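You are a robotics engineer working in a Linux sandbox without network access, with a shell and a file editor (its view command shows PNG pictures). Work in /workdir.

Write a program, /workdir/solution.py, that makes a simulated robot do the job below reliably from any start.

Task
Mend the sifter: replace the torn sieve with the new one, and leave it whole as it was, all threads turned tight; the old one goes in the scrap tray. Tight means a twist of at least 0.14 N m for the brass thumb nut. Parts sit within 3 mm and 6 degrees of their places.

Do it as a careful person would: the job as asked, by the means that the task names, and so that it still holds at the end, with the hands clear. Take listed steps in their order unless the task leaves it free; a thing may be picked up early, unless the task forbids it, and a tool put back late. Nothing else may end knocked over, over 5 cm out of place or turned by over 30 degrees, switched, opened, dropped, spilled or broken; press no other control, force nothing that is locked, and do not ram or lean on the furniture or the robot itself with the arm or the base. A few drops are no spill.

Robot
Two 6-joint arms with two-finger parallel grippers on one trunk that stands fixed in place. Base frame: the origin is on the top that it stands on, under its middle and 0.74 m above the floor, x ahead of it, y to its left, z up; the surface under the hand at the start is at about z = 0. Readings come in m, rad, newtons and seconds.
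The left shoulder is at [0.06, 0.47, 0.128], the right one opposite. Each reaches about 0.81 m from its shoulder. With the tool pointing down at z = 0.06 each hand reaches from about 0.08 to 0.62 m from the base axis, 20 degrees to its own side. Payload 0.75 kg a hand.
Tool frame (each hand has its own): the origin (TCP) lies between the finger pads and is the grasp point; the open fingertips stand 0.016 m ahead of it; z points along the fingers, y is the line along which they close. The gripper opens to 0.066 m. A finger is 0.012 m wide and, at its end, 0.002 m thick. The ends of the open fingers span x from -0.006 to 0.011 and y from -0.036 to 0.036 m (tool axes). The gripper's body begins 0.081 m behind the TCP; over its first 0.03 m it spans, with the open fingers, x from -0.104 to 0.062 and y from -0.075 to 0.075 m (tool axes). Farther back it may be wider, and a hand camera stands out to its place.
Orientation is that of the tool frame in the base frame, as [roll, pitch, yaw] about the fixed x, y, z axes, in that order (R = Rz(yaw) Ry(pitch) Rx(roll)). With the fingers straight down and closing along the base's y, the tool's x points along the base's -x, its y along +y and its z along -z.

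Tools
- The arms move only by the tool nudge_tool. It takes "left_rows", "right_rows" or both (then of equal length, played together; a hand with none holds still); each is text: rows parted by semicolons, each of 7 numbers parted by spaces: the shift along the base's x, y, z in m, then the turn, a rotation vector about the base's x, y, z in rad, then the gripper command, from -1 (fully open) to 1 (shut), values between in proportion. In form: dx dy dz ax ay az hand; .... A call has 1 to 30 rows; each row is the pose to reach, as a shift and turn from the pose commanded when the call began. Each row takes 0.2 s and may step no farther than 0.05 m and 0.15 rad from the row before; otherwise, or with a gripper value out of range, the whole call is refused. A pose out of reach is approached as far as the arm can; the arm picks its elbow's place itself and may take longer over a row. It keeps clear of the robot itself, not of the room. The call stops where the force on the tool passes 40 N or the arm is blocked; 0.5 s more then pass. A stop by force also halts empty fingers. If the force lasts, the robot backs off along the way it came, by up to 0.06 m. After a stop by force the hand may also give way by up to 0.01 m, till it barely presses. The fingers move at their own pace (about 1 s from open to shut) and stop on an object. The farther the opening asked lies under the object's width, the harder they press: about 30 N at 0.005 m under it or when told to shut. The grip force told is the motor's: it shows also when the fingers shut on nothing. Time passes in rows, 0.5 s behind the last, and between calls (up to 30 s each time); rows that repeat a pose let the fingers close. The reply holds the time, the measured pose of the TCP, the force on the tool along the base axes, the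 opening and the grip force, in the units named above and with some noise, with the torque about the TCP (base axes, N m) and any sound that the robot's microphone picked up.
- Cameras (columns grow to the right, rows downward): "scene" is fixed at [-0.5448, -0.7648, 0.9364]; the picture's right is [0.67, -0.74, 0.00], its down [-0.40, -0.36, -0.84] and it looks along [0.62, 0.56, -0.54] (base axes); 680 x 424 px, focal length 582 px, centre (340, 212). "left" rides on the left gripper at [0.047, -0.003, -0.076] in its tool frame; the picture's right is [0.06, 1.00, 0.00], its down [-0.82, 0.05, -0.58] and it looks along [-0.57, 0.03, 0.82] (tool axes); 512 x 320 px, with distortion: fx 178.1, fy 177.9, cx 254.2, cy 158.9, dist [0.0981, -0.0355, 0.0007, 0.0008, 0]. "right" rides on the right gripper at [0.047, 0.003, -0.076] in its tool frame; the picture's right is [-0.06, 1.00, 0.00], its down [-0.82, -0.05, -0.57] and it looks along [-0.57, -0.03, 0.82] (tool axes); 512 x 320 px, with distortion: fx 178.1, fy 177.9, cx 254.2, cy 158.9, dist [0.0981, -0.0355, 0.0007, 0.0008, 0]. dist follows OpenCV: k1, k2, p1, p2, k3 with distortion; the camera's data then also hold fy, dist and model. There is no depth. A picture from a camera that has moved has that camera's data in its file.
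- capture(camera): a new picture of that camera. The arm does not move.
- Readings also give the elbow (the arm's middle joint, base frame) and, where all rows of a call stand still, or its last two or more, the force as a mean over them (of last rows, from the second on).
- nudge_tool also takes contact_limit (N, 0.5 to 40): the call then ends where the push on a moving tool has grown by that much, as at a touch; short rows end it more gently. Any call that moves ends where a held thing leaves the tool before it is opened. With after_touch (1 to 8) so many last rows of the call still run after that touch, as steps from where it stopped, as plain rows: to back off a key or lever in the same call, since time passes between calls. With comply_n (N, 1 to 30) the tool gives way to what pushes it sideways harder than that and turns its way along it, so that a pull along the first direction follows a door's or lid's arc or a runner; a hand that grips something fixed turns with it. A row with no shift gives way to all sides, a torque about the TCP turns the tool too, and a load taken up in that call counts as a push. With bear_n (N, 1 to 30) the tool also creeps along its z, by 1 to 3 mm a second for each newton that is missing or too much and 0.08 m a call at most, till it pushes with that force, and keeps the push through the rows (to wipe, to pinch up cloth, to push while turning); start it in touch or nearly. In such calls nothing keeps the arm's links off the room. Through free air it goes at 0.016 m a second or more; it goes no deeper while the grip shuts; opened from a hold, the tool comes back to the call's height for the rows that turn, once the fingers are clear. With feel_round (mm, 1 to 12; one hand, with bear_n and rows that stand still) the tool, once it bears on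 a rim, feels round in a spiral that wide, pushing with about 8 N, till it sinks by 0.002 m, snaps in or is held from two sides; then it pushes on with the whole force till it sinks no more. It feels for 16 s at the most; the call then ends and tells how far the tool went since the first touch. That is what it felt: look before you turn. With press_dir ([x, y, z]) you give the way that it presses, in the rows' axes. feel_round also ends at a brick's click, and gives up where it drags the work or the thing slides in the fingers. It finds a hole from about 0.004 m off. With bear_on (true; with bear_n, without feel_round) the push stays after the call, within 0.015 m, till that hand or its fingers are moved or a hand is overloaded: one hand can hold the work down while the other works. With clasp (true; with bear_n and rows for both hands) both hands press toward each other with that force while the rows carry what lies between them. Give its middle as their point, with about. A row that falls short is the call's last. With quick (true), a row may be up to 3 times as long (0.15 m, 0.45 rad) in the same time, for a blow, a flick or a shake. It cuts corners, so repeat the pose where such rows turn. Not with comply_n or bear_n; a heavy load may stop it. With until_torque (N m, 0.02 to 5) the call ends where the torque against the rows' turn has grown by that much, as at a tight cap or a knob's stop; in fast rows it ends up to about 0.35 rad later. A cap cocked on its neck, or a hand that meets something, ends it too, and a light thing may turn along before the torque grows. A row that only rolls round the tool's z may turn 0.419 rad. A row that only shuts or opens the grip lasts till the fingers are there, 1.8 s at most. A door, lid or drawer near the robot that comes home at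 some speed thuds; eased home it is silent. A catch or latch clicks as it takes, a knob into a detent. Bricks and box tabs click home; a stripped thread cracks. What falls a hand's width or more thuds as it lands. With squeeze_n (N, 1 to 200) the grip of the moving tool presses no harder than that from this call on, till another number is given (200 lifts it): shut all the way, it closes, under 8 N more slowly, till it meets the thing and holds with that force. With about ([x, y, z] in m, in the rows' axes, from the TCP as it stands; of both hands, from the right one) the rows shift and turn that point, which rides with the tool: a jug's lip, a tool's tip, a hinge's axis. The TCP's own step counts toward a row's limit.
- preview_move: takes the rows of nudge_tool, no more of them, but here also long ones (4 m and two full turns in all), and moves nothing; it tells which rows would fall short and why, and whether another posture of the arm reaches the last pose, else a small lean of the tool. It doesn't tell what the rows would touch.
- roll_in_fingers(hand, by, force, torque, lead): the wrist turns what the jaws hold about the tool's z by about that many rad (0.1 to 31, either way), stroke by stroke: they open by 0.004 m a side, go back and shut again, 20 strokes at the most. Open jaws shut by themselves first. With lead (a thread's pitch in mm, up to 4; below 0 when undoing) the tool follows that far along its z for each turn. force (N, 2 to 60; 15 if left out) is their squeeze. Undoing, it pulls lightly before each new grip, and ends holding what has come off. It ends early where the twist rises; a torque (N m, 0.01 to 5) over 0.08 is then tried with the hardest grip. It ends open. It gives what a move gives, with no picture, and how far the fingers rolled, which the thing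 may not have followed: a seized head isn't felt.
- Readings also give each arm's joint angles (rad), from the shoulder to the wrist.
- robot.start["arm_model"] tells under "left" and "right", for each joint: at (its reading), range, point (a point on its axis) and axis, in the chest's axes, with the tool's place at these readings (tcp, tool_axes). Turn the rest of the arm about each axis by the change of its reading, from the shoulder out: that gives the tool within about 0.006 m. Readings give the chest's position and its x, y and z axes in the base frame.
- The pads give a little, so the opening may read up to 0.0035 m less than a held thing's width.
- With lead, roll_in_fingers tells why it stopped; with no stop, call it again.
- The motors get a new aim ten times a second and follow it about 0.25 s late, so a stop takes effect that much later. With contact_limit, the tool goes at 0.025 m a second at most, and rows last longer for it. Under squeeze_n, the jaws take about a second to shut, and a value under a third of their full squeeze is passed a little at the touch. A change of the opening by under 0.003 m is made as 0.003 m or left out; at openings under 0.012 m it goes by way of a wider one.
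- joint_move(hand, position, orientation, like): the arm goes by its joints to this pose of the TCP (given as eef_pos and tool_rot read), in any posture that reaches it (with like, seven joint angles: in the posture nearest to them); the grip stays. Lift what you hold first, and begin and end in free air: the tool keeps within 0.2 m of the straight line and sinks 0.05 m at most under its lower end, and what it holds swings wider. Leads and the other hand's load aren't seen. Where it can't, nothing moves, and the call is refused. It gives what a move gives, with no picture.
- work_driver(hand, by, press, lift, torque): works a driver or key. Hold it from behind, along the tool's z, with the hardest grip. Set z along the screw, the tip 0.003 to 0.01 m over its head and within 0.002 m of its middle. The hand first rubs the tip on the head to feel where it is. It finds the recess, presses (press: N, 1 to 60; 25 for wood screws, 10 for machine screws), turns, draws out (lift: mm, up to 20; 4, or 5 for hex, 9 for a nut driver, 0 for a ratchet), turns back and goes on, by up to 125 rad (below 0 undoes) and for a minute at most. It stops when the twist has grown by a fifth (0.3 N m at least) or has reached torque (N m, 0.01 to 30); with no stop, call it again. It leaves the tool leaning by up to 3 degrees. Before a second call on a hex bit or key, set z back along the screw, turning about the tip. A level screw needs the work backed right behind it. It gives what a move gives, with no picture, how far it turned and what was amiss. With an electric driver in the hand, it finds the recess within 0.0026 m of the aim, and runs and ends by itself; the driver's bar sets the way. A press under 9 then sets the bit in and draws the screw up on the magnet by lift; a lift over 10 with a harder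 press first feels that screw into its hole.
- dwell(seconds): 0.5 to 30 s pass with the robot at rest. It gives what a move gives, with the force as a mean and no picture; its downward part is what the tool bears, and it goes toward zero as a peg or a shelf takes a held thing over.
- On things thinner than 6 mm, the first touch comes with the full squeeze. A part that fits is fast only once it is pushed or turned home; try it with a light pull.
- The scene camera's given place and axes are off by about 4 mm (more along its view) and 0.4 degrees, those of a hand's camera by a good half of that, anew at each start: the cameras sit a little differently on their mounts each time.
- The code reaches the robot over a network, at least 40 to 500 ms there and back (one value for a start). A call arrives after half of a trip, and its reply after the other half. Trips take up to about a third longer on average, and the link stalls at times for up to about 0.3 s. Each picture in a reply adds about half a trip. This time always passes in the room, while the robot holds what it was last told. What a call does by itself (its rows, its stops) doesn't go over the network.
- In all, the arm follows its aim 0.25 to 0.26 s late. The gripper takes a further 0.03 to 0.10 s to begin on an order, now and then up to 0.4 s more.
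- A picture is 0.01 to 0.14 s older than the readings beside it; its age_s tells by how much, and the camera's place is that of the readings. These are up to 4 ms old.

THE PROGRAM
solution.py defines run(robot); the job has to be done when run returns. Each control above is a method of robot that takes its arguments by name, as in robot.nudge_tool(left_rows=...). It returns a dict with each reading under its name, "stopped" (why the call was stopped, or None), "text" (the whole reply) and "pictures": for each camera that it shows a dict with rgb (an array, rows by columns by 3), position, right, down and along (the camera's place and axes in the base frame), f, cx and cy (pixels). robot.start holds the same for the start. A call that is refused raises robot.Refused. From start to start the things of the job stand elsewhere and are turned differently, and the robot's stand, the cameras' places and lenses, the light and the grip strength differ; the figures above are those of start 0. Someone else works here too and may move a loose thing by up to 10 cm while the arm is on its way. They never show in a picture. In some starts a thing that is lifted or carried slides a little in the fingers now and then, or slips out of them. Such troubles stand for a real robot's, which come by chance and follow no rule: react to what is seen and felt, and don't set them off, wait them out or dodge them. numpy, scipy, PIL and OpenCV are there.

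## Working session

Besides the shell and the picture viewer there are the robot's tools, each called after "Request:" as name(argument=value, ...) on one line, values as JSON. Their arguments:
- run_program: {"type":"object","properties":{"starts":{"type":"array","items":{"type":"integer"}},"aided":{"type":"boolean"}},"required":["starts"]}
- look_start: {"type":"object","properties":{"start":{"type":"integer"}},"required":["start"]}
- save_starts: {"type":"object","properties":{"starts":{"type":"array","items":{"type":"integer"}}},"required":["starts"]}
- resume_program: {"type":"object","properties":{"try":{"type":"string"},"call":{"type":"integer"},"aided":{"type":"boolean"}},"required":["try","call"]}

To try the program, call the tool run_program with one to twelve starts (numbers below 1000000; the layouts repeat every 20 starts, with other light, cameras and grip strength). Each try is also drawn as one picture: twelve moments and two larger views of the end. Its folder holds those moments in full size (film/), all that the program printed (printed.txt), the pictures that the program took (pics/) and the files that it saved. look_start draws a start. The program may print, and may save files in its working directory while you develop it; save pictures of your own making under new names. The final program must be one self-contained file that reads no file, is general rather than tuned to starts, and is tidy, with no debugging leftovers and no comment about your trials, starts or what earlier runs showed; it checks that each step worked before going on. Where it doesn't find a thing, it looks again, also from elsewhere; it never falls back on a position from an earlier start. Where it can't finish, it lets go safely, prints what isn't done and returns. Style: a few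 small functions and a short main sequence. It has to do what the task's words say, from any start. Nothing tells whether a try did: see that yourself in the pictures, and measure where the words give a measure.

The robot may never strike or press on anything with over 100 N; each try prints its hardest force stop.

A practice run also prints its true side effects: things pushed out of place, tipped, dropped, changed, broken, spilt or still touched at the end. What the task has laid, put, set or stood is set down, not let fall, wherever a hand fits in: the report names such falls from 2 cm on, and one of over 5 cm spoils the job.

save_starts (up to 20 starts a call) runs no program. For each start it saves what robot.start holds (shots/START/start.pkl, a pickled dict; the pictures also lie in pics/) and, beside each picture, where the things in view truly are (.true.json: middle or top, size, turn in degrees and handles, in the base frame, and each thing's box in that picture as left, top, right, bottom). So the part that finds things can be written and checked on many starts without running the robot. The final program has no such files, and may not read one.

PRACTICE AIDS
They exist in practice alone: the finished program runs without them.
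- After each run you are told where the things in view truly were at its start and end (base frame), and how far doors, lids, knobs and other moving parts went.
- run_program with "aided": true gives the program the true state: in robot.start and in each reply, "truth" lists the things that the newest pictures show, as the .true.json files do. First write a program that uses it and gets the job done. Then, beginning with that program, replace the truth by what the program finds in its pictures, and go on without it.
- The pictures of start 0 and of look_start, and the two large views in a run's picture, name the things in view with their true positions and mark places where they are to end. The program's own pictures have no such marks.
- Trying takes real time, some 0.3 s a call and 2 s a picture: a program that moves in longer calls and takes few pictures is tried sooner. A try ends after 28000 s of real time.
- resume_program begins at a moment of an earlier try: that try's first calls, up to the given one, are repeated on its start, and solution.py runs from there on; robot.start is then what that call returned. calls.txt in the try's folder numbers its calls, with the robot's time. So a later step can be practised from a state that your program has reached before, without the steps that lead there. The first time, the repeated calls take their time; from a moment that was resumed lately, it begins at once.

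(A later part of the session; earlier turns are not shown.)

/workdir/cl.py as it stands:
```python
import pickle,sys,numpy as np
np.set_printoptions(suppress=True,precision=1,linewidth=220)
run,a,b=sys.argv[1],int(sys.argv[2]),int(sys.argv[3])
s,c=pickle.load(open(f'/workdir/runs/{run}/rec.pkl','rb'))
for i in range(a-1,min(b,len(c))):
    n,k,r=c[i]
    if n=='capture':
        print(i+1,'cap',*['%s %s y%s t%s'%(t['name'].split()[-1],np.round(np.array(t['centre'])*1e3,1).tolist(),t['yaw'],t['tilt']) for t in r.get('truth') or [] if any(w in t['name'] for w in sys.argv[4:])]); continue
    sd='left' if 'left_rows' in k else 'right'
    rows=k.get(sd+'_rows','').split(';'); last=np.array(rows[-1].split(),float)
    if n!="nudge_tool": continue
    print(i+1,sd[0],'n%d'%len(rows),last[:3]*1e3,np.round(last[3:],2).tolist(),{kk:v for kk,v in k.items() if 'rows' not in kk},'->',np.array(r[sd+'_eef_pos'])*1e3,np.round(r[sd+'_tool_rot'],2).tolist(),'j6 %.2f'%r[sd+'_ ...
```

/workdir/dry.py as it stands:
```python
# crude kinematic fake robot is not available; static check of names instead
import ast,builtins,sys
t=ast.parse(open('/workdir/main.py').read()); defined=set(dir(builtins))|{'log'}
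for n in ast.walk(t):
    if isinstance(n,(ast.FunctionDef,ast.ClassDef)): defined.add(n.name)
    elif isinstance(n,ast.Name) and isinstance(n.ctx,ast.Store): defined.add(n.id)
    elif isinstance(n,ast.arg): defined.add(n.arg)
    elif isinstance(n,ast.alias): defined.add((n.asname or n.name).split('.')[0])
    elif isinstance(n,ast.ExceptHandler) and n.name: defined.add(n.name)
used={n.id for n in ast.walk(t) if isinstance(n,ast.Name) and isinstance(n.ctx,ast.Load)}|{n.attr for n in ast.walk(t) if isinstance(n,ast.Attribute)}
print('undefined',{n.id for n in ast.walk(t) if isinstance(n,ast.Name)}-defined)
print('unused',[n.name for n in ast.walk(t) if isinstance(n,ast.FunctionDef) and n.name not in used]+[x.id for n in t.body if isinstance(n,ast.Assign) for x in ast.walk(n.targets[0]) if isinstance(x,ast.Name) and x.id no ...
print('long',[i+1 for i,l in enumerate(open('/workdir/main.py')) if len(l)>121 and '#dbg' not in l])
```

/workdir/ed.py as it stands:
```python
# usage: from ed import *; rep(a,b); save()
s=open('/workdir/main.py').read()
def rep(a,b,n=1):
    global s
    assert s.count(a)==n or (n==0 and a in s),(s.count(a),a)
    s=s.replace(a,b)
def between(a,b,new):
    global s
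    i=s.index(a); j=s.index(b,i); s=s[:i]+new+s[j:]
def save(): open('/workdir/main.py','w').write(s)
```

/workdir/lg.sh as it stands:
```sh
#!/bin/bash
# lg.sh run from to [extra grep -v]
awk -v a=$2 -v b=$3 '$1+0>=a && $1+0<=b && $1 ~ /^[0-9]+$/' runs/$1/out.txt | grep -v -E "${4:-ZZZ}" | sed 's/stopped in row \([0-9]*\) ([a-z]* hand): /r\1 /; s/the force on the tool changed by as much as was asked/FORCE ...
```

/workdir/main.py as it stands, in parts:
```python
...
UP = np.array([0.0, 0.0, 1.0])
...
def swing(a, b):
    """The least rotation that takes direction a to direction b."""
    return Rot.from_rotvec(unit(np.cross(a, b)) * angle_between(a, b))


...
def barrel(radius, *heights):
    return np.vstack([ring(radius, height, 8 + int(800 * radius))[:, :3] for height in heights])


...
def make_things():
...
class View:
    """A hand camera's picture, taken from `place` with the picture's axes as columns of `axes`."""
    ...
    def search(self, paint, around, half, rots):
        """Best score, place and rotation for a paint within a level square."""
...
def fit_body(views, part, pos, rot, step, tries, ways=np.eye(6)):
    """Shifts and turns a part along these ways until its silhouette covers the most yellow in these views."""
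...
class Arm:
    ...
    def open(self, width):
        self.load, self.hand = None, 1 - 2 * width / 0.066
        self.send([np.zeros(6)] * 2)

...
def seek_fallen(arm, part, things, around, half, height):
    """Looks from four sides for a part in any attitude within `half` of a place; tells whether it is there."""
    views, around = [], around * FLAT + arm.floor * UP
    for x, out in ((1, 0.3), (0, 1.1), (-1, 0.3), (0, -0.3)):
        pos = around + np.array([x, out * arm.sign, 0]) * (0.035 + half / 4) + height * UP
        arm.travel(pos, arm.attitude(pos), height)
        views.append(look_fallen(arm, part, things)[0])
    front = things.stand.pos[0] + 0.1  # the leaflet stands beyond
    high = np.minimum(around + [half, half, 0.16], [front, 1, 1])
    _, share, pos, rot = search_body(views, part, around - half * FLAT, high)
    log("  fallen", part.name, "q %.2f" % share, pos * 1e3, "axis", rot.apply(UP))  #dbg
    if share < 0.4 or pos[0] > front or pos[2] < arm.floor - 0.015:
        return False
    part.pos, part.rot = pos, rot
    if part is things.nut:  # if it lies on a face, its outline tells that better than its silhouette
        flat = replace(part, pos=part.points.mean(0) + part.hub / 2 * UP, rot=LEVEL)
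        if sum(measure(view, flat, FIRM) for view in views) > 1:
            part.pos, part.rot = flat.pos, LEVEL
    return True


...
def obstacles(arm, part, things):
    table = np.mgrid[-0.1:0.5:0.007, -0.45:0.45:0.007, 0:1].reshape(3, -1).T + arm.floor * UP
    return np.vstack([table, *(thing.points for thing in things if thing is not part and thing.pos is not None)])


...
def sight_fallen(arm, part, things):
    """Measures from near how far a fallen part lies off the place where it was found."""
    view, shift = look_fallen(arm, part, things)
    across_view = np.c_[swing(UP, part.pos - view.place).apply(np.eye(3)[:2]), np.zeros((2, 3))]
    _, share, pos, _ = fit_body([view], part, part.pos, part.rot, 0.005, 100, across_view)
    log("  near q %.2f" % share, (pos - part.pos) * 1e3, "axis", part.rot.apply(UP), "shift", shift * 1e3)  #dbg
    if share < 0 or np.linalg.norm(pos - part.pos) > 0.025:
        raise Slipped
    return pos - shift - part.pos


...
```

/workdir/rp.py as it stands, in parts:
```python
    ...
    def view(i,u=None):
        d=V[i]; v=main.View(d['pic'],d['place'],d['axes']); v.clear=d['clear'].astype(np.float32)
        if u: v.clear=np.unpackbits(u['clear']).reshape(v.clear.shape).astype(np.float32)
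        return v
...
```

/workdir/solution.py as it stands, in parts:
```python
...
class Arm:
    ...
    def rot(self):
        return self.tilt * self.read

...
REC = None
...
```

```bash
cd /workdir && ./lg.sh 029_start59 360 392 | cut -c1-220; cat pc.py | head -30
```

```text
361 583 T new [265, -9, 84] -25.0 0 sweeper [265, -8, 104] -90.0 0 nut [83, -160, 7] 116.0 180 torn [268, -224, 24] -90.0 0
361 583 glimpse thumb nut s 1.55 [85.06 -172.45 16.8 ] 0
364 590 T new [265, -9, 84] -25.0 0 sweeper [265, -8, 104] -90.0 0 nut [83, -160, 7] 116.0 180 torn [268, -224, 24] -90.0 0
364 590 glimpse thumb nut s 1.82 [87.06 -174.45 16.8 ] 0
364 590 measure thumb nut q 0.82 [87.12 -173.16 13.33] [-0.01 0. -0. ]
366 593 T new [265, -9, 84] -25.0 0 sweeper [265, -8, 104] -90.0 0 nut [83, -160, 7] 116.0 180 torn [268, -224, 24] -90.0 0
366 593 glimpse thumb nut s 1.71 [89.12 -173.16 16.8 ] 0
366 593 measure thumb nut q 0.82 [87.51 -172.58 13.69] [-0.06 -0.01 0. ]
368 595 T new [265, -9, 84] -25.0 0 sweeper [265, -8, 104] -90.0 0 nut [83, -160, 7] 116.0 180 torn [268, -224, 24] -90.0 0
368 595 measure thumb nut q 0.85 [87.34 -172.5 13.94] [-0.12 -0.03 0. ]
368 595 collar 0.000
370 596 T new [265, -9, 84] -25.0 0 sweeper [265, -8, 104] -90.0 0 nut [83, -160, 7] 116.0 180 torn [268, -224, 24] -90.0 0
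370 596 measure thumb nut q 0.82 [89.45 -173.11 13.98] [-0.15 -0.05 0. ]
370 596 collar 0.607
371 596 chose 3.83 clear 2.5 [87.25 -180.52 22.38] z [0.23 0.78 -0.59] x [-0.17 -0.56 -0.81] 0.04
377 609 T new [265, -9, 84] -25.0 0 sweeper [265, -8, 104] -90.0 0 nut [83, -160, 7] 116.0 180 torn [268, -224, 24] -90.0 0
377 609 near q 0.63 [17.25 -0.52 12.75] axis [0. 0. -1.] shift [0. 0. 0.]
382 616 trimmed [0.62 -0.9 -0.31]
384 619 trimmed [-0.9 0.96 -0.26]
387 626 T new [265, -9, 84] -25.0 0 sweeper [265, -8, 104] -90.0 0 nut [83, -160, 7] 116.0 180 torn [268, -224, 24] -90.0 0
387 626 lifted q 0.00 w 0.0000
388 626 T new [265, -9, 84] -25.0 0 sweeper [265, -8, 104] -90.0 0 nut [83, -160, 7] 116.0 180 torn [268, -224, 24] -90.0 0
388 626 SLIPPED thumb nut [103.4 -180.5 206.3]
392 633 T new [265, -9, 84] -25.0 0 sweeper [265, -8, 104] -90.0 0 nut [83, -160, 7] 116.0 180 torn [268, -224, 24] -90.0 0
392 633 glimpse thumb nut s 1.60 [87.05 -175.06 16.8 ] 0
# pc.py RUN cols scale call.. : montage of the pictures of these capture calls
import pickle,sys,cv2,numpy as np,mont
s,c=pickle.load(open(f'/workdir/runs/{sys.argv[1]}/rec.pkl','rb')); ims=[]
for i in sys.argv[4:]:
    p=list(c[int(i)-1][2]['pictures'].values())[0]
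    im=np.ascontiguousarray((255*(np.asarray(p['rgb'])[...,::-1]/255)**.8).astype(np.uint8)); cv2.putText(im,i,(2,im.shape[0]-6),0,0.5,(0,255,0),1); ims.append(im)
mont.montage(ims,int(sys.argv[2]),'/workdir/tmp/a.png',float(sys.argv[3]))
```

```bash
cd /workdir && python3 cl.py 029_start59 371 388 nut | cut -c1-260; python3 - <<'E'
import pickle
s,c=pickle.load(open('/workdir/runs/029_start59/rec.pkl','rb'))
print([i+1 for i in range(365,470) if c[i][0]=='capture'])
E
```

```text
372 r n7 [ -0.4   1.4 173.9] [0.0, -0.01, -0.01, -0.52] {} -> [  86.1 -200.9  222.6] [3.07, -0.03, -1.57] j6 -0.15 w49.9 [0.9, -1.0, -2.2] 
373 r n10 [-16.7 -42.9  -2.4] [0.91, -0.15, -0.32, -0.52] {} -> [  68.8 -242.8  228. ] [3.07, 0.92, -1.92] j6 0.96 w49.9 [1.4, 2.3, 1.8] 
374 r n7 [   0.9   -0.9 -162.9] [-0.03, 0.01, 0.01, -0.52] {} -> [  67.6 -241.7   67.4] [3.05, 0.89, -1.92] j6 2.09 w49.9 [-0.7, 0.3, -0.4] 
375 r n2 [0. 0. 0.] [0.0, 0.0, 0.0, -0.27] {} -> [  70.  -242.7   65.3] [3.06, 0.89, -1.93] j6 2.10 w42.2 [1.8, 0.9, 1.2] 
376 r n5 [  9.   39.8 -18.5] [0.03, 0.0, 0.0, -0.27] {'contact_limit': 20} -> [  77.4 -209.7   44.1] [3.05, 0.9, -1.92] j6 2.80 w42.2 [-0.6, -2.3, 1.0] 
377 cap nut [83.0, -160.0, 7.0] y116.0 t180
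378 r n2 [0. 0. 0.] [0.0, 0.0, 0.0, -0.21] {} -> [  77.3 -208.5   44.3] [3.04, 0.9, -1.92] j6 2.82 w39.4 [-0.3, -2.4, 2.0] 
379 r n2 [19.9  5.2 12.9] [0.01, 0.0, -0.01, -0.21] {} -> [  96.3 -204.5   53.4] [3.03, 0.9, -1.96] j6 2.84 w39.4 [-1.2, -1.1, -2.7] 
380 r n2 [ 1.3 -1.2 -5.7] [-0.02, -0.01, 0.01, -0.21] {} -> [  97.6 -203.7   50.8] [3.06, 0.9, -1.92] j6 2.86 w39.4 [-1.0, -2.0, 1.3] 
381 r n2 [0.3 0.7 7. ] [0.03, 0.01, -0.01, -0.21] {} -> [  98.8 -202.9   57. ] [3.04, 0.91, -1.95] j6 2.85 w39.4 [-0.8, 1.6, -1.9] 
382 r n2 [-2.5 -2.  -8.5] [-0.03, -0.01, 0.01, -0.21] {} -> [  97.  -203.4   53.1] [3.06, 0.9, -1.92] j6 2.87 w39.4 [0.3, -0.9, 0.7] 
383 r n7 [  9.1  22.1 -18. ] [0.0, 0.0, -0.02, -0.21] {'contact_limit': 10} -> [ 103.2 -185.6   31.1] [3.06, 0.89, -1.93] j6 3.05 w39.4 [-1.5, -3.1, 1.0] 
384 r n2 [1.1 3.6 4.6] [0.03, -0.01, 0.0, -0.21] {} -> [ 105.4 -182.    35.4] [3.06, 0.92, -1.93] j6 3.05 w39.4 [-0.1, -2.1, 1.3] 
385 r n2 [0. 0. 0.] [0.0, 0.0, 0.0, 1.0] {'squeeze_n': 20} -> [ 107.2 -181.    36.3] [3.06, 0.92, -1.93] j6 3.04 w0.0 [0.7, -1.7, 1.2] 
386 r n19 [ -3.   -2.2 178. ] [-0.01, 0.01, 0.01, 1.0] {} -> [ 103.4 -180.5  206.3] [3.04, 0.9, -1.94] j6 0.48 w0.0 [0.2, -0.1, -2.2] 
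387 cap nut [83.0, -160.0, 7.0] y116.0 t180
388 cap nut [83.0, -160.0, 7.0] y116.0 t180
[366, 368, 370, 377, 387, 388, 392, 394, 396, 398, 400, 407, 415, 416, 420, 422, 424, 426, 428, 435, 442, 443, 447, 449, 451, 453, 455, 462]
```

```bash
cd /workdir && python3 pc.py 029_start59 2 1.3 370 377 407 435
```

```text
(no output)
```

View /workdir/tmp/a.png

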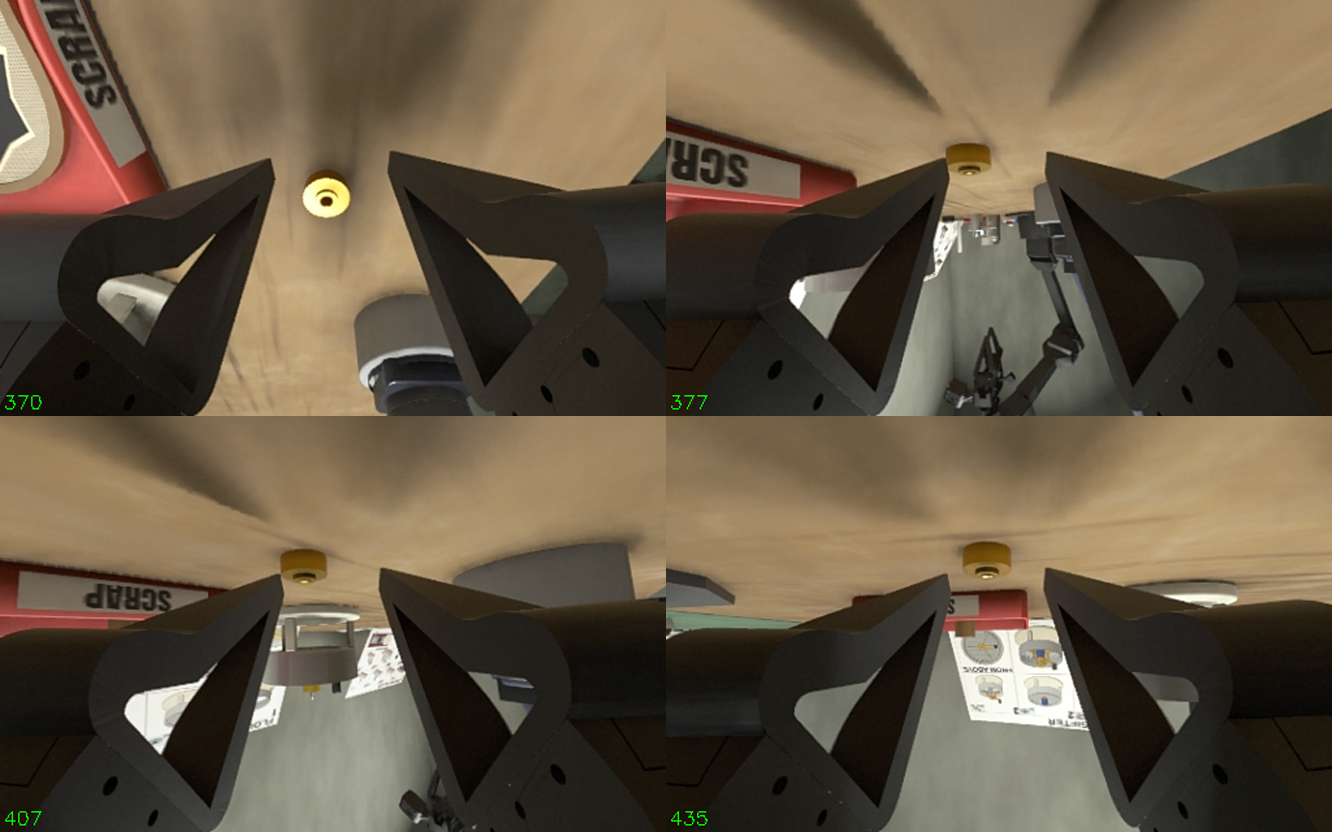

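```bash
cd /workdir && ls *.py | tr '\n' ' '; echo; ls runs | cut -c1-3 | sort | uniq -c | tr '\n' ' '; ls runs/029_start59
```

```text
an1.py an2.py an3.py an4.py arm.py build.py cl.py crop.py dev.py devtail.py droptail.py dry.py ed.py edit1.py exp1.py fit1.py jump44.py kin.py lib.py ly.py main.py main_014.py main_016.py main_017.py main_020.py main_022.py main_023.py main_024.py main_025.py main_026.py main_028.py mont.py mv.py ortho.py pc.py pv.py rp.py show.py sl.py solution.py t1.py t10.py t11.py t12.py t13.py t14.py t15.py t16.py t17.py t18.py t19.py t2.py t20.py t21.py t22.py t23.py t24.py t25.py t26.py t27.py t28.py t29.py t3.py t30.py t31.py t32.py t33.py t34.py t4.py t5.py t6.py t7.py t8.py t9.py v3.py vis.py vis2.py 
calls.txt
film
film.png
out.txt
pics
printed.txt
rec.pkl
solution.py
```

```bash
cd /workdir && cat build.py drops.sh; cat drop*.py 2>/dev/null | head -90; nproc
```

```text
import sys
src=open('/workdir/main.py').read()
if sys.argv[1]=='clean':
    out=''.join(l for l in src.splitlines(True) if not l.rstrip().endswith('#dbg'))
else:
    out=src+open('/workdir/devtail.py').read()+'RESUME = %r\n'%((sys.argv[2],int(sys.argv[3])) if len(sys.argv)>2 else None,)
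open('/workdir/solution.py','w').write(out)
#!/bin/bash
# drops.sh SEED NDROPS NEAR "KINDS dict" [TRY N]: dev build that drops parts on purpose
python3 build.py dev $5 $6
echo "SEED, NDROPS, NEAR, KINDS = $1, $2, $3, $4" >> solution.py
cat droptail.py >> solution.py
# ---- dev only: lets go of parts on purpose, to practise the recovery
import zlib
_send, _take, _init = Arm.send, Arm.take, Arm.__init__
PLAN = None; COUNT = {}
def init(self, robot, side):
    global PLAN
    _init(self, robot, side); self.drop_at = None
    if PLAN is None:
        rng = np.random.default_rng(zlib.crc32(np.asarray(robot.start['pictures']['scene']['rgb']).tobytes()) + SEED)
        kinds = list(KINDS); w = np.array(list(KINDS.values()), float)
        PLAN = {kinds[i]: rng.uniform(.04, .14) if rng.random() < NEAR else rng.uniform(.14, .4) for i in rng.choice(len(kinds), NDROPS, False, w / w.sum())}
        log('PLAN', PLAN)
def take(self, part, *a):
    _take(self, part, *a); self.walked = 0
    step = [f.name for f in traceback.extract_stack() if f.name in ('take_off', 'put_on', 'scrap', 'recover')][-1]
    self.drop_at = PLAN.pop((step, part.name), None)
def send(self, rows, **o):
    if self.load and self.drop_at:
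        path = self.walked + np.cumsum(np.linalg.norm(np.diff(np.vstack([np.zeros(6), rows])[:, :3], axis=0), axis=1)); self.walked = path[-1]
        if path[-1] > self.drop_at:
            k = max(int(np.argmax(path > self.drop_at)), 0); self.drop_at = None; sag = self.aim - self.read.apply(UP)
            rows = (list(rows) + [rows[-1]] * 3)[:min(k + 4, 30)]
            text = ';'.join(' '.join('%.5f' % v for v in [*r, 1 if i < k else -0.1]) for i, r in enumerate(rows))
            self.robot.nudge_tool(**{self.side + '_rows': text}); log('DROP', self.load.name, '%.3f' % path[k])
            self.note(self.robot.nudge_tool(**self.written([np.zeros(6)] * 2)))
            self.aim, self.slack = unit(self.read.apply(UP) + sag), np.zeros(6)
            if self.width < .01: raise Slipped
            return ''
    return _send(self, rows, **o)
Arm.send, Arm.take, Arm.__init__ = send, take, init
_upside = upside_down
def upside_down(arm, nut):
    r = _upside(arm, nut)
    if not COUNT.get('flip') and zlib.crc32(np.asarray(arm.robot.start['pictures']['scene']['rgb']).tobytes()) % 2:
        COUNT['flip'] = 1; log('DROP forced flip'); return True
    return r
2
```

```bash
cd /workdir && cat devtail.py | head -70; grep -c "near q" runs/02[4-9]*/out.txt | grep -v ':0' | tr '\n' ' '
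```

```text
# ---- dev only
import pickle, traceback
np.set_printoptions(suppress=True, precision=2, linewidth=200, sign=' ')
_run = run
REC = None
OUT = None
def log(*a):
    print('%3d %5.0f' % (len(REC.calls), REC.clock), *a, file=OUT, flush=True)
class Done(BaseException): pass
class Recorder:
    def __init__(s, robot, resume=None):
        s.robot = robot; s.calls = []; s.old = []; s.clock = 0; s.npic = 0
        s.Refused = robot.Refused if robot else type('Refused', (Exception,), {})
        if resume:
            s.start, old = pickle.load(open(f'/workdir/runs/{resume[0]}/rec.pkl', 'rb')); s.old = old[:resume[1]]
        else: s.start = robot.start
    def __getattr__(s, name):
        def call(**k):
            i = len(s.calls)
            if i < len(s.old):
                assert s.old[i][0] == name, (i, name, s.old[i][0]); r = s.old[i][2]
            elif s.robot is None: raise Done()
            else: r = getattr(s.robot, name)(**k)
            s.calls.append((name, k, r)); s.clock = r.get('clock', s.clock)
            for l in r['text'].split('\n'):
                if any(w in l for w in ('thud', 'crack', 'click', 'sound', 'heard')): log('    SOUND', l[:200])
            if r.get('truth') and name == 'capture':
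                log('      T', *['%s %s %s %s' % (t['name'].split()[-1 if 'sieve' not in t['name'] else 0], np.round(np.array(t['centre']) * 1e3).astype(int).tolist(), t['yaw'], t['tilt']) for t in r['truth'] if t['name'] in ('brass thumb nut', 'yellow sweeper', 'new sieve', 'torn sieve')])
            return r
        return call
def run(robot, out='out.txt'):
    global REC, OUT
    REC = Recorder(robot, RESUME); OUT = open(out, 'w')
    try: _run(REC)
    except Exception: log(traceback.format_exc()); raise
    finally:
        if robot: pickle.dump((REC.start, REC.calls), open('rec.pkl', 'wb'))
runs/024_start0/out.txt:2 runs/024_start11/out.txt:5 runs/024_start12/out.txt:1 runs/024_start13/out.txt:2 runs/024_start14/out.txt:2 runs/024_start2/out.txt:7 runs/024_start8/out.txt:1 runs/025_start11/out.txt:2 runs/025_start16/out.txt:2 runs/025_start17/out.txt:12 runs/025_start20/out.txt:2 runs/025_start4/out.txt:3 runs/025_start5/out.txt:1 runs/025_start6/out.txt:3 runs/026_start17/out.txt:2 runs/026_start31/out.txt:2 runs/026_start36/out.txt:10 runs/026_start39/out.txt:1 runs/027_start11/out.txt:3 runs/027_start42/out.txt:3 runs/027_start43/out.txt:1 runs/027_start46/out.txt:1 runs/027_start52/out.txt:3 runs/028_start44/out.txt:1 runs/029_start53/out.txt:7 runs/029_start54/out.txt:3 runs/029_start56/out.txt:2 runs/029_start57/out.txt:2 runs/029_start58/out.txt:4 runs/029_start59/out.txt:6 runs/029_start60/out.txt:5 runs/029_start63/out.txt:1 
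```

```bash
cd /workdir && mkdir -p tmp/near && cat > rp2.py <<'E'
# rp2.py RUN: replays a run with its own program and pickles the state at each near sighting
import sys, pickle, re
run = sys.argv[1]
src = open(f'/workdir/runs/{run}/solution.py').read()
last = max(int(l.split()[0]) for l in open(f'/workdir/runs/{run}/out.txt') if 'near q' in l)
import types
m = types.ModuleType('sol'); sys.modules['sol'] = m
exec(compile(src, 'sol', 'exec'), m.__dict__)
m.RESUME = (run, last + 1)
data = []
_fb = m.fit_body
def fb(views, part, pos, rot, step, tries, *ways):
    if ways:
        data.append(dict(call=len(m.REC.calls), view=views[0].__dict__, name=part.name, pos=pos, rot=rot.as_quat()))
    return _fb(views, part, pos, rot, step, tries, *ways)
m.fit_body = fb
try: m.run(None, f'/workdir/tmp/near/{run}.txt')
except m.Done: pass
pickle.dump(data, open(f'/workdir/tmp/near/{run}.pkl', 'wb')); print(run, len(data))
E
grep -c "near q" runs/02[5-9]*/out.txt | grep -v ':0' | cut -d/ -f2 | tac > tmp/near/list; (cat tmp/near/list | OMP_NUM_THREADS=1 timeout 560 xargs -P2 -n1 python3 rp2.py 2>&1 | tail -40)
```

```text
029_start63 1
029_start59 6
029_start60 5
029_start58 4
029_start57 2
029_start56 2
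029_start54 3
Traceback (most recent call last):
  File "/workdir/rp2.py", line 17, in <module>
    try: m.run(None, f'/workdir/tmp/near/{run}.txt')
         ~~~~~^^^^^^^^^^^^^^^^^^^^^^^^^^^^^^^^^^^^^^
  File "sol", line 1292, in run
  File "sol", line 1308, in _i
  File "sol", line 1275, in __init__
AttributeError: 'NoneType' object has no attribute 'start'
029_start53 7
027_start46 1
027_start43 1
027_start42 3
027_start52 3
027_start11 3
026_start39 1
```

```bash
cd /workdir && ls tmp/near && cat tmp/near/list | tr '\n' ' '; pgrep -af rp2.py
```

```text
026_start31.txt
026_start36.txt
026_start39.pkl
026_start39.txt
027_start11.pkl
027_start11.txt
027_start42.pkl
027_start42.txt
027_start43.pkl
027_start43.txt
027_start46.pkl
027_start46.txt
027_start52.pkl
027_start52.txt
029_start53.pkl
029_start53.txt
029_start54.pkl
029_start54.txt
029_start56.pkl
029_start56.txt
029_start57.pkl
029_start57.txt
029_start58.pkl
029_start58.txt
029_start59.pkl
029_start59.txt
029_start60.pkl
029_start60.txt
029_start63.pkl
029_start63.txt
list
029_start63 029_start60 029_start59 029_start58 029_start57 029_start56 029_start54 029_start53 028_start44 027_start52 027_start46 027_start43 027_start42 027_start11 026_start39 026_start36 026_start31 026_start17 025_start6 025_start5 025_start4 025_start20 025_start17 025_start16 025_start11 
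```

```bash
cd /workdir && cat > t35.py <<'E'
import pickle, glob, numpy as np, re
import main as m
from main import *
np.set_printoptions(precision=1, suppress=True, sign=' ')
T = make_things()
for f in sorted(glob.glob('tmp/near/*.pkl')):
    run = f.split('/')[-1][:-4]
    lines = open(f'runs/{run}/out.txt').read().split('\n')
    for d in pickle.load(open(f, 'rb')):
        v = View.__new__(View); v.__dict__.update(d['view'])
        part = T.nut if 'nut' in d['name'] else T.sweeper
        pos, rot = d['pos'], Rot.from_quat(d['rot'])
        ax = swing(UP, pos - v.place).apply(np.eye(3))
        a = fit_body([v], part, pos, rot, 0.005, 100, np.c_[ax[:2], np.zeros((2, 3))])
        b = fit_body([v], part, a.pos, rot, 0.005, 150, np.c_[ax, np.zeros((3, 3))])
        k = [i for i, l in enumerate(lines) if 'near q' in l and int(l.split()[0]) == d['call']][0]
        nxt = next((l for l in lines[k:] if 'lifted' in l or 'SLIPPED' in l), '')
        print(run, d['call'], d['name'][-5:], 'axz %.1f' % rot.apply(UP)[2], 'ray z %.2f' % ax[2][2], '| 2d q %.2f' % a.share, ax @ (a.pos - pos) * 1e3, '| 3d q %.2f' % b.share, ax @ (b.pos - pos) * 1e3, 'gain %.2f' % (b.merit / a.merit), '|', ' '.join(nxt.split()[2:7]))
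E
python3 t35.py
```

```text
026_start39 234 eeper axz 0.8 ray z -0.68 | 2d q 0.80 [ 1.1 -0.4 -0. ] | 3d q 0.80 [ 1.1 -0.4 -0.1] gain 1.00 | lifted q 0.78 w 0.0271
027_start11 357 b nut axz -1.0 ray z -0.35 | 2d q 0.87 [-2.6  8.6 -0. ] | 3d q 0.96 [-2.9  8.9  5.3] gain 1.03 | lifted q 0.80 w 0.0253
027_start11 457 b nut axz -0.2 ray z -0.53 | 2d q 0.94 [ 1.7 -4.6 -0. ] | 3d q 0.94 [ 1.7 -4.6 -0. ] gain 1.00 | SLIPPED thumb nut [ 56.5
027_start11 552 b nut axz -0.2 ray z -0.83 | 2d q 0.96 [ 0.3 -0.4  0. ] | 3d q 0.94 [ 0.3 -0.5 -3.2] gain 1.02 | lifted q 0.80 w 0.0253
027_start42 151 b nut axz -1.0 ray z -0.35 | 2d q 0.66 [ 7.3 -1.5 -0. ] | 3d q 0.80 [ 7.7 -1.9  8.5] gain 1.08 | SLIPPED thumb nut [ 191.5
027_start42 177 b nut axz -1.0 ray z -0.35 | 2d q 0.88 [ 5.2 -7.2 -0. ] | 3d q 0.90 [ 5.3 -7.8  2.3] gain 1.00 | lifted q 0.82 w 0.0270
027_start42 277 b nut axz -0.0 ray z -0.97 | 2d q 0.76 [ 1.1  2.  -0. ] | 3d q 0.89 [ 0.4  2.   7.5] gain 1.05 | lifted q 0.52 w 0.0255
027_start43 219 b nut axz 1.0 ray z -0.99 | 2d q 0.95 [ 0.7  0.5  0. ] | 3d q 0.93 [ 0.7  0.1 -1.5] gain 1.01 | lifted q 0.71 w 0.0252
027_start46 376 b nut axz -1.0 ray z -0.36 | 2d q 0.82 [13.6 -6.7  0. ] | 3d q 0.90 [14.2 -6.8  5. ] gain 1.04 | SLIPPED thumb nut [ 33.3
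027_start52 410 eeper axz -0.1 ray z -0.64 | 2d q 0.82 [ 0.3 -0.6  0. ] | 3d q 0.85 [-0.2 -0.5  3. ] gain 1.01 | lifted q 0.60 w 0.0030
027_start52 510 eeper axz 0.6 ray z -0.96 | 2d q 0.96 [-0.7  0.3  0. ] | 3d q 0.95 [-0.7 -0.  -0.9] gain 1.00 | lifted q 0.82 w 0.0270
027_start52 721 eeper axz 0.6 ray z -0.96 | 2d q 0.96 [-1.1  0.2 -0. ] | 3d q 0.96 [-1.1  0.2 -0. ] gain 1.00 | lifted q 0.82 w 0.0270
029_start53 256 b nut axz 1.0 ray z -0.93 | 2d q 0.92 [ 0.1 -0.9 -0. ] | 3d q 0.91 [-0.  -1.  -2.7] gain 1.01 | lifted q 0.79 w 0.0266
029_start53 290 b nut axz -1.0 ray z -0.46 | 2d q 0.85 [-17.5 -14.8  -0. ] | 3d q 0.93 [-18.2 -15.5   5.3] gain 1.04 | SLIPPED thumb nut [ 52.6
029_start53 347 b nut axz -1.0 ray z -0.45 | 2d q 0.78 [ -2.4 -15.   -0. ] | 3d q 0.94 [ -2.5 -15.9   8. ] gain 1.09 | lifted q 0.00 w 0.0000
029_start53 375 b nut axz -1.0 ray z -0.53 | 2d q 0.51 [-25.5  -7.4   0. ] | 3d q 0.51 [-25.5  -7.4   0. ] gain 1.00 | SLIPPED thumb nut [ 17.2
029_start53 396 b nut axz -1.0 ray z -0.35 | 2d q 0.87 [-2.7 15.  -0. ] | 3d q 0.87 [-2.7 15.  -0. ] gain 1.00 | lifted q 0.67 w 0.0263
029_start53 514 b nut axz -0.0 ray z -0.97 | 2d q 0.72 [-8.4  8.4 -0. ] | 3d q 0.87 [-8.8  8.4  9. ] gain 1.08 | SLIPPED thumb nut [ 68.
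029_start53 596 b nut axz -0.1 ray z -0.56 | 2d q 0.22 [-1.7  9.7 -0. ] | 3d q 0.21 [-1.6  9.7 -1.6] gain 1.00 | lifted q 0.85 w 0.0269
029_start54 164 b nut axz 1.0 ray z -0.84 | 2d q 0.92 [ 0.9 -0.8 -0. ] | 3d q 0.93 [ 0.9 -0.8  0.3] gain 1.00 | lifted q 0.70 w 0.0253
029_start54 486 b nut axz -1.0 ray z -0.34 | 2d q 0.75 [-7.3  1.2 -0. ] | 3d q 0.90 [-7.8  1.   9.4] gain 1.06 | lifted q 0.65 w 0.0253
029_start54 577 b nut axz -0.0 ray z -0.45 | 2d q 0.83 [ 5.9  8.8  0. ] | 3d q 0.90 [ 5.9  9.2  4.6] gain 1.01 | lifted q 0.77 w 0.0255
029_start56 170 b nut axz -1.0 ray z -0.35 | 2d q 0.37 [-3.2 10.  -0. ] | 3d q 0.65 [-3.5 12.  20.3] gain 1.35 | lifted q 0.54 w 0.0254
029_start56 270 b nut axz -0.0 ray z -0.60 | 2d q 0.65 [ 0.3 -4.8  0. ] | 3d q 0.95 [-0.3 -5.3 13.2] gain 1.21 | lifted q 0.76 w 0.0252
029_start57 153 b nut axz -1.0 ray z -0.36 | 2d q 0.86 [ 6.7  4.2  0. ] | 3d q 0.93 [ 7.   4.4  4.7] gain 1.01 | lifted q 0.45 w 0.0253
029_start57 246 b nut axz -0.1 ray z -0.97 | 2d q 0.86 [-4.5 -4.2 -0. ] | 3d q 0.92 [-4.5 -4.5  3.3] gain 1.02 | lifted q 0.75 w 0.0253
029_start58 247 b nut axz 1.0 ray z -0.79 | 2d q 0.23 [-0.7 -1.4  0. ] | 3d q 0.24 [-0.5 -1.2  1.9] gain 1.01 | lifted q 0.68 w 0.0254
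029_start58 275 b nut axz -1.0 ray z -0.44 | 2d q 0.50 [-6.2 -9.1 -0. ] | 3d q 0.56 [-6.1 -9.4  6.1] gain 1.02 | lifted q -0.02 w 0.0000
029_start58 305 b nut axz -1.0 ray z -0.59 | 2d q 0.24 [ 5.9 -3.8 -0. ] | 3d q 0.25 [ 5.9 -3.8  2. ] gain 1.01 | lifted q 0.71 w 0.0251
029_start58 411 b nut axz -0.0 ray z -0.60 | 2d q 0.60 [ 2.8 -2.3  0. ] | 3d q 0.94 [ 2.9 -1.9 15.7] gain 1.27 | lifted q 0.75 w 0.0252
029_start59 377 b nut axz -1.0 ray z -0.35 | 2d q 0.63 [ 11.6 -18.    0. ] | 3d q 0.90 [ 11.5 -19.6  18. ] gain 1.13 | lifted q 0.00 w 0.0000
029_start59 407 b nut axz -1.0 ray z -0.35 | 2d q 0.65 [  0.8 -16.6  -0. ] | 3d q 0.90 [  0.1 -17.   14.3] gain 1.15 | lifted q 0.07 w 0.0000
029_start59 435 b nut axz -1.0 ray z -0.35 | 2d q 0.63 [-6.1 -4.7  0. ] | 3d q 0.86 [-6.4 -4.7 12.6] gain 1.15 | lifted q 0.00 w 0.0000
029_start59 462 b nut axz -1.0 ray z -0.35 | 2d q 0.65 [  1.9 -17.4  -0. ] | 3d q 0.92 [  1.4 -18.1  15.3] gain 1.16 | lifted q 0.17 w 0.0000
029_start59 492 b nut axz -1.0 ray z -0.34 | 2d q 0.53 [-6.2 -6.3  0. ] | 3d q 0.84 [-6.6 -8.1 17.3] gain 1.26 | lifted q -0.00 w 0.0000
029_start59 518 b nut axz -1.0 ray z -0.60 | 2d q 0.80 [12.4 -7.1 -0. ] | 3d q 0.93 [13.4 -7.4  7.3] gain 1.06 | lifted q 0.74 w 0.0250
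029_start60 221 b nut axz 0.0 ray z -0.93 | 2d q 0.82 [-0.8  0.4  0. ] | 3d q 0.93 [-0.3  0.7  6. ] gain 1.04 | SLIPPED thumb nut [ 352.7
029_start60 296 b nut axz 0.1 ray z -0.67 | 2d q 0.49 [ 1.  -1.7 -0. ] | 3d q 0.54 [ 0.8 -2.2  5. ] gain 1.01 | SLIPPED thumb nut [ 356.8
029_start60 371 b nut axz 0.1 ray z -0.93 | 2d q 0.82 [-0.6  0.5  0. ] | 3d q 0.93 [-0.4  0.8  6.7] gain 1.04 | SLIPPED thumb nut [ 373.9
029_start60 455 b nut axz 0.0 ray z -0.57 | 2d q 0.41 [ 1.7 -1.2  0. ] | 3d q 0.41 [ 1.7 -1.  -1. ] gain 1.00 | SLIPPED thumb nut [ 382.7
029_start60 503 b nut axz 1.0 ray z -0.79 | 2d q 0.89 [-1.1 -2.2 -0. ] | 3d q 0.90 [-1.1 -2.2  0.5] gain 1.00 | lifted q 0.74 w 0.0253
029_start63 416 b nut axz -1.0 ray z -0.33 | 2d q 0.64 [  2.3  19.    0. ] | 3d q 0.73 [  2.8  19.9   6.3] gain 1.04 | lifted q 0.76 w 0.0256
```

```bash
cd /workdir && python3 - <<'E'
from ed import *
rep("""    across_view = np.c_[swing(UP, part.pos - view.place).apply(np.eye(3)[:2]), np.zeros((2, 3))]
    _, share, pos, _ = fit_body([view], part, part.pos, part.rot, 0.005, 100, across_view)
""","""    ways = np.c_[swing(UP, part.pos - view.place).apply(np.eye(3)), np.zeros((3, 3))]
    across_view = fit_body([view], part, part.pos, part.rot, 0.005, 100, ways[:2])
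    _, share, pos, _ = fit_body([view], part, across_view.pos, part.rot, 0.005, 150, ways)
""")
rep("np.linalg.norm(pos - part.pos) > 0.025:","np.linalg.norm(pos - part.pos) > 0.035:")
save()
E
python3 dry.py; ./lg.sh 029_start59 530 700 | grep -v ' T ' | cut -c1-130 | awk 'NR<=70'
```

```text
undefined set()
unused ['run', '__init__', '__init__']
long []
530 880 chose 5.81 clear 8.3 [112.95 -167.68 26.09] z [0.38 -0.47 -0.8 ] x [0.5 -0.62 0.61] 0.05
533 888 stopped: r6 FORCE (hand on the robot's body) (line) [113.2 -169.3 34.8] [0.2, -0.7, 1.4]
534 890 stopped: r4 FORCE (hand on the robot's body) (line) [113.3 -169.2 34.4] [1.1, -1.1, 1.7]
541 900 glimpse thumb nut s 0.59 [118.4 -184.51 16.8 ] 0
543 907 glimpse thumb nut s 0.85 [122.4 -180.51 16.8 ] 0
543 907 measure thumb nut q 0.51 [122.22 -155.7 -26.18] [-0.02 -0.01 0. ]
546 911 glimpse thumb nut s 0.71 [122.4 -180.51 16.8 ] 0
549 919 glimpse thumb nut s 0.88 [122.4 -180.51 16.8 ] 0
549 919 measure thumb nut q 0.44 [121.72 -161.96 -19.18] [-0.01 0. 0. ]
552 923 glimpse thumb nut s 0.86 [120.4 -186.51 16.8 ] 0
555 931 glimpse thumb nut s 0.89 [122.4 -180.51 16.8 ] 0
555 931 measure thumb nut q 0.48 [121.89 -161.27 -17.42] [-0.01 0.01 0. ]
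558 937 glimpse thumb nut s 0.26 [454. -84.25 16.8 ] 0
560 940 glimpse thumb nut s 0.48 [109.5 -178.5 16.8] 0
563 950 glimpse thumb nut s 0.79 [121.5 -180.5 16.8] 0
563 950 measure thumb nut q 0.58 [125.43 -160.99 -28.49] [0.01 0. 0. ]
566 956 glimpse thumb nut s 0.45 [450.75 91.25 16.8 ] 0
569 967 glimpse thumb nut s 0.17 [436.75 95.25 16.8 ] 0
572 972 glimpse thumb nut s 0.94 [109.5 -178.5 16.8] 0
575 983 glimpse thumb nut s 0.81 [121.5 -180.5 16.8] 0
575 983 measure thumb nut q 0.47 [125.61 -160.54 -25.62] [0.01 0.01 0. ]
577 986 glimpse thumb nut s 0.70 [120.4 -182.51 16.8 ] 0
579 993 glimpse thumb nut s 0.76 [116.4 -174.51 16.8 ] 0
579 993 measure thumb nut q 0.39 [112.58 -152.63 -49.48] [0.02 -0.01 0. ]
582 997 glimpse thumb nut s 0.73 [122.4 -180.51 16.8 ] 0
585 1005 glimpse thumb nut s 0.84 [122.4 -180.51 16.8 ] 0
585 1005 measure thumb nut q 0.45 [121.8 -159.89 -23.61] [-0.01 0. 0. ]
588 1009 glimpse thumb nut s 0.81 [112.4 -184.51 16.8 ] 0
591 1017 glimpse thumb nut s 0.74 [124.4 -178.51 16.8 ] 0
591 1017 measure thumb nut q 0.50 [125.51 -162.19 -17.95] [-0.02 -0. 0. ]
594 1024 glimpse thumb nut s 0.35 [460.5 -81. 16.8] 0
596 1026 glimpse thumb nut s 0.45 [122.5 -188.25 16.8 ] 0
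599 1036 glimpse thumb nut s 0.79 [120.5 -178.25 16.8 ] 0
599 1036 measure thumb nut q 0.44 [113.97 -155.53 -39.04] [0.02 -0.01 -0. ]
602 1043 glimpse thumb nut s 0.26 [363. -133. 16.8] 0
604 1046 glimpse thumb nut s 0.88 [106.25 -175.25 16.8 ] 0
607 1057 glimpse thumb nut s 0.72 [124.25 -179.25 16.8 ] 0
607 1057 measure thumb nut q 0.50 [130.51 -122.67 -138.83] [0. -0. 0.]
616 1067 fallen thumb nut q 0.00 [230.8 -98.71 146.82] axis [-0.6 -0.14 -0.78]
624 1082 fallen thumb nut q 0.26 [120.63 -174.52 27.61] axis [0.73 -0.58 -0.36]
632 1097 fallen thumb nut q 0.27 [121.09 -167.49 18.13] axis [0.6 -0.52 -0.6 ]
632 1097 STEP take_off sweeper
634 1106 glimpse sifter s 0.97 [269.01 -20.89 107.4 ] 0
636 1109 glimpse sifter s 1.20 [267.01 -20.89 107.4 ] 0
636 1109 measure sifter q 0.97 [267.6 -21.4 107.61] [-0.17 -0.17 0. ]
636 1109 level right [267.26 -21.07 107.62] [1.41 -3.69 0. ]
638 1112 glimpse sifter s 1.16 [267.26 -19.07 107.62] 0
638 1112 measure sifter q 0.97 [266.95 -20.98 107.64] [0.33 0.12 0. ]
638 1112 level right [267.11 -21.41 107.65] [1.08 -3.81 0.01]
639 1112 on post? sweeper q 0.82 s 0.15 [-0.15 -0.36 0.15] -2.7
639 1112 pick sweeper right [267.21 -18.95 132.83]
642 1118 trimmed [0.51 -0.65 -1.17]
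644 1120 held sweeper q 0.91 [2.12 -0.26 6.78] [0.27 -0.15 -2.93] w 0.0272
647 1125 held sweeper q 0.96 [2.13 -0.11 6.58] [-0.28 0.44 -2. ] w 0.0272
650 1130 held sweeper q 0.95 [2.14 -0.25 6.62] [-0.13 -0.11 -0.28] w 0.0272
656 1138 trimmed [0.26 1.36 8.08]
658 1140 held sweeper q 0.99 [2.09 -0.18 6.58] [0.11 -0.16 -0.04] w 0.0272
658 1140 lowered 8 [0.5 1.38 1.34] [0.3, 0.3, 1.3]
662 1144 glimpse sweeper s 1.21 [83.13 -140.51 57.05] 0
662 1144 measure sweeper q 0.83 [82.69 -138.51 55.85] [-0.16 -0.03 -0.91]
671 1157 fallen thumb nut q 0.02 [143.9 -128.67 134.54] axis [0.72 0.51 0.47]
```

```bash
cd /workdir && python3 - <<'E'
import glob,re,numpy as np
rows=[]
for f in sorted(glob.glob('runs/02[4-9]*/out.txt')):
    T=None
    for l in open(f):
        if ' T ' in l and len(l.split())>3:
            T=l if ('nut [' in l or 'sweeper [' in l) else T
            for n in ('nut','sweeper'):
                m=re.search(n+r' \[([^]]*)\] (\S+) (\S+)',l)
                if m: globals()['L'+n]=(np.array(eval('['+m.group(1)+']')),m.group(3))
        if ' fallen ' in l:
            n='nut' if 'nut' in l else 'sweeper'
            q=float(re.search(r'q (\S+)',l).group(1)); p=np.array(re.search(r'\[([^]]*)\]',l).group(1).split(),float)
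            t=globals().get('L'+n)
            rows.append((q,f.split('/')[1],l.split()[0],n,np.linalg.norm((p-t[0])[:2]).round(),t[0].tolist(),t[1]))
for r in sorted(rows):
    if r[0]<0.62: print(*r)
print(len(rows))
E
```

```text
-0.35 025_start17 219 sweeper 4946.0 [-32, 77, 23] 166
0.0 024_start11 640 sweeper 442.0 [-371, -232, -717] 166
0.0 024_start11 648 sweeper 459.0 [-371, -232, -717] 166
0.0 024_start11 656 sweeper 449.0 [-371, -232, -717] 166
0.0 024_start11 664 sweeper 566.0 [-371, -232, -717] 166
0.0 025_start16 150 nut 55.0 [272, -50, 81] 90
0.0 029_start59 616 nut 133.0 [114, -163, 13] 90
0.02 029_start59 671 nut 46.0 [114, -163, 13] 90
0.05 024_start8 165 nut 7.0 [235, 73, 75] 0
0.05 025_start17 211 sweeper 384.0 [-32, 77, 23] 166
0.16 029_start53 566 nut 19.0 [70, -201, 13] 90
0.26 029_start59 624 nut 13.0 [114, -163, 13] 90
0.27 029_start59 632 nut 8.0 [114, -163, 13] 90
0.31 029_start53 484 nut 10.0 [66, -236, 13] 90
0.33 026_start31 472 sweeper 10.0 [80, 35, 24] 136
0.36 026_start17 331 sweeper 4.0 [210, 75, 104] 0
0.37 026_start31 342 sweeper 9.0 [76, 28, 24] 136
0.41 024_start11 377 nut 158.0 [67, -239, 13] 90
0.43 024_start13 389 nut 20.0 [10, -206, 7] 180
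0.43 024_start13 421 nut 19.0 [10, -206, 7] 180
0.43 025_start17 1312 nut 1.0 [68, 250, 13] 90
0.43 026_start17 347 sweeper 5.0 [210, 75, 104] 0
0.44 025_start16 187 nut 6.0 [272, -50, 81] 90
0.44 025_start16 195 nut 12.0 [272, -50, 81] 90
0.45 025_start16 285 nut 11.0 [270, -56, 81] 90
0.45 027_start11 442 nut 8.0 [62, -235, 13] 90
0.45 029_start54 562 nut 24.0 [-10, -188, 13] 90
0.46 024_start0 201 sweeper 15.0 [405, 132, 24] 138
0.46 027_start11 537 nut 9.0 [62, -235, 13] 90
0.47 029_start53 589 nut 4.0 [70, -201, 13] 90
0.48 029_start57 231 nut 2.0 [67, 245, 13] 90
0.52 029_start53 251 nut 3.0 [301, -92, 75] 180
0.52 029_start56 255 nut 17.0 [63, -232, 13] 90
0.53 025_start11 227 nut 13.0 [68, -242, 13] 90
0.53 025_start17 409 sweeper 10.0 [-30, 79, 23] 166
0.53 025_start17 489 sweeper 7.0 [-29, 78, 23] 167
0.54 024_start13 397 nut 11.0 [10, -206, 7] 180
0.54 025_start17 227 sweeper 9.0 [-32, 77, 23] 166
0.54 025_start17 319 sweeper 11.0 [-30, 78, 23] 166
0.55 025_start16 277 nut 5.0 [270, -56, 81] 90
0.55 029_start58 396 nut 24.0 [41, -227, 13] 90
0.56 024_start13 429 nut 17.0 [10, -206, 7] 180
0.56 025_start17 909 nut 6.0 [291, -1, 81] 90
0.57 024_start12 229 nut 5.0 [337, 39, 81] 90
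0.57 025_start17 977 nut 5.0 [291, -1, 81] 90
0.57 027_start43 214 nut 5.0 [283, -43, 75] 0
0.58 029_start58 232 nut 10.0 [360, -19, 75] 180
0.59 024_start11 202 nut 8.0 [367, -16, 75] 0
0.59 027_start42 262 nut 13.0 [71, 236, 13] 90
0.61 024_start11 267 nut 11.0 [367, -16, 75] 0
0.61 026_start17 339 sweeper 6.0 [210, 75, 104] 0
161
```

View /workdir/start0/pics/000_scene.png

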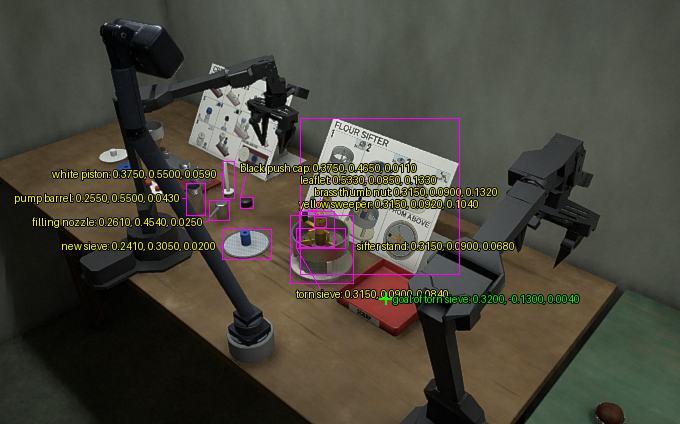

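```bash
cd /workdir && grep -l "robot's body" runs/*/out.txt | tr '\n' ' '; python3 - <<'E'
from ed import *
rep("""    return np.vstack([table, *(thing.points for thing in things if thing is not part and thing.pos is not None)])
""","""    trunk = barrel(0.055, *np.arange(0.02, 0.15, 0.02))
    return np.vstack([table, trunk, *(thing.points for thing in things if thing is not part and thing.pos is not None)])
""")
rep("if share < 0.4 or pos[0] > front","if share < 0.2 or pos[0] > front")
save()
E
python3 dry.py; grep -h "stopped:" runs/02[5-9]*/out.txt | sed -E 's/.*stopped: r[0-9]+ //; s/\[.*//' | sort | uniq -c | sort -rn | head -20
```

```text
runs/029_start59/out.txt undefined set()
unused ['run', '__init__', '__init__']
long []
      1 922  1436     stopped: stopped in row 7 (right hand): the torque grew by the amount asked; the commanded pose is now the measured one 
      1 917  1471     stopped: stopped in row 7 (right hand): the torque grew by the amount asked; the commanded pose is now the measured one 
      1 915  1425     stopped: stopped in row 11 (right hand): the torque grew by the amount asked; the commanded pose is now the measured one 
      1 909  1459     stopped: stopped in row 10 (right hand): the torque grew by the amount asked; the commanded pose is now the measured one 
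      1 883  1360     stopped: stopped in row 4 (right hand): the held thing left the tool; the commanded pose is now the measured one 
      1 881  1781     stopped: stopped in row 8 (left hand): the force on the tool changed by as much as was asked; the commanded pose now lies on the row's line, as far along as the tool got 
      1 870  1440     stopped: stopped in row 8 (right hand): the force on the tool changed by as much as was asked; the commanded pose now lies on the row's line, as far along as the tool got 
      1 836  1370     stopped: stopped in row 4 (left hand): the torque grew by the amount asked; the commanded pose is now the measured one 
      1 827  1358     stopped: stopped in row 10 (left hand): the torque grew by the amount asked; the commanded pose is now the measured one 
      1 793  1231     stopped: stopped in row 2 (right hand): the force on the tool changed by as much as was asked; the commanded pose now lies on the row's line, as far along as the tool got 
      1 790  1574     stopped: stopped in row 3 (left hand): the force on the tool changed by as much as was asked; the commanded pose now lies on the row's line, as far along as the tool got 
      1 789  1572     stopped: stopped in row 7 (left hand): the force on the tool changed by as much as was asked; the commanded pose now lies on the row's line, as far along as the tool got 
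      1 774  1187     stopped: stopped in row 4 (right hand): the force on the tool changed by as much as was asked; the commanded pose now lies on the row's line, as far along as the tool got 
      1 744  1230     stopped: stopped in row 8 (right hand): the torque grew by the amount asked; the commanded pose is now the measured one 
      1 744  1087     stopped: stopped in row 7 (right hand): the torque grew by the amount asked; the commanded pose is now the measured one 
      1 741  1122     stopped: stopped in row 6 (right hand): the torque grew by the amount asked; the commanded pose is now the measured one 
      1 736  1077     stopped: stopped in row 11 (right hand): the torque grew by the amount asked; the commanded pose is now the measured one 
      1 731  1212     stopped: stopped in row 9 (right hand): the torque grew by the amount asked; the commanded pose is now the measured one 
      1 731  1182     stopped: stopped in row 4 (left hand): the force on the tool changed by as much as was asked; the commanded pose now lies on the row's line, as far along as the tool got 
      1 731  1110     stopped: stopped in row 11 (right hand): the torque grew by the amount asked; the commanded pose is now the measured one 
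```

```bash
cd /workdir && cp main.py main_030.py && ./drops.sh 16 1 0.75 "{('take_off','thumb nut'):3,('put_on','thumb nut'):2}" && tail -3 solution.py | cut -c1-100
```

```text
    if not COUNT.get('flip') and zlib.crc32(np.asarray(arm.robot.start['pictures']['scene']['rgb']).
        COUNT['flip'] = 1; log('DROP forced flip'); return True
    return r
```

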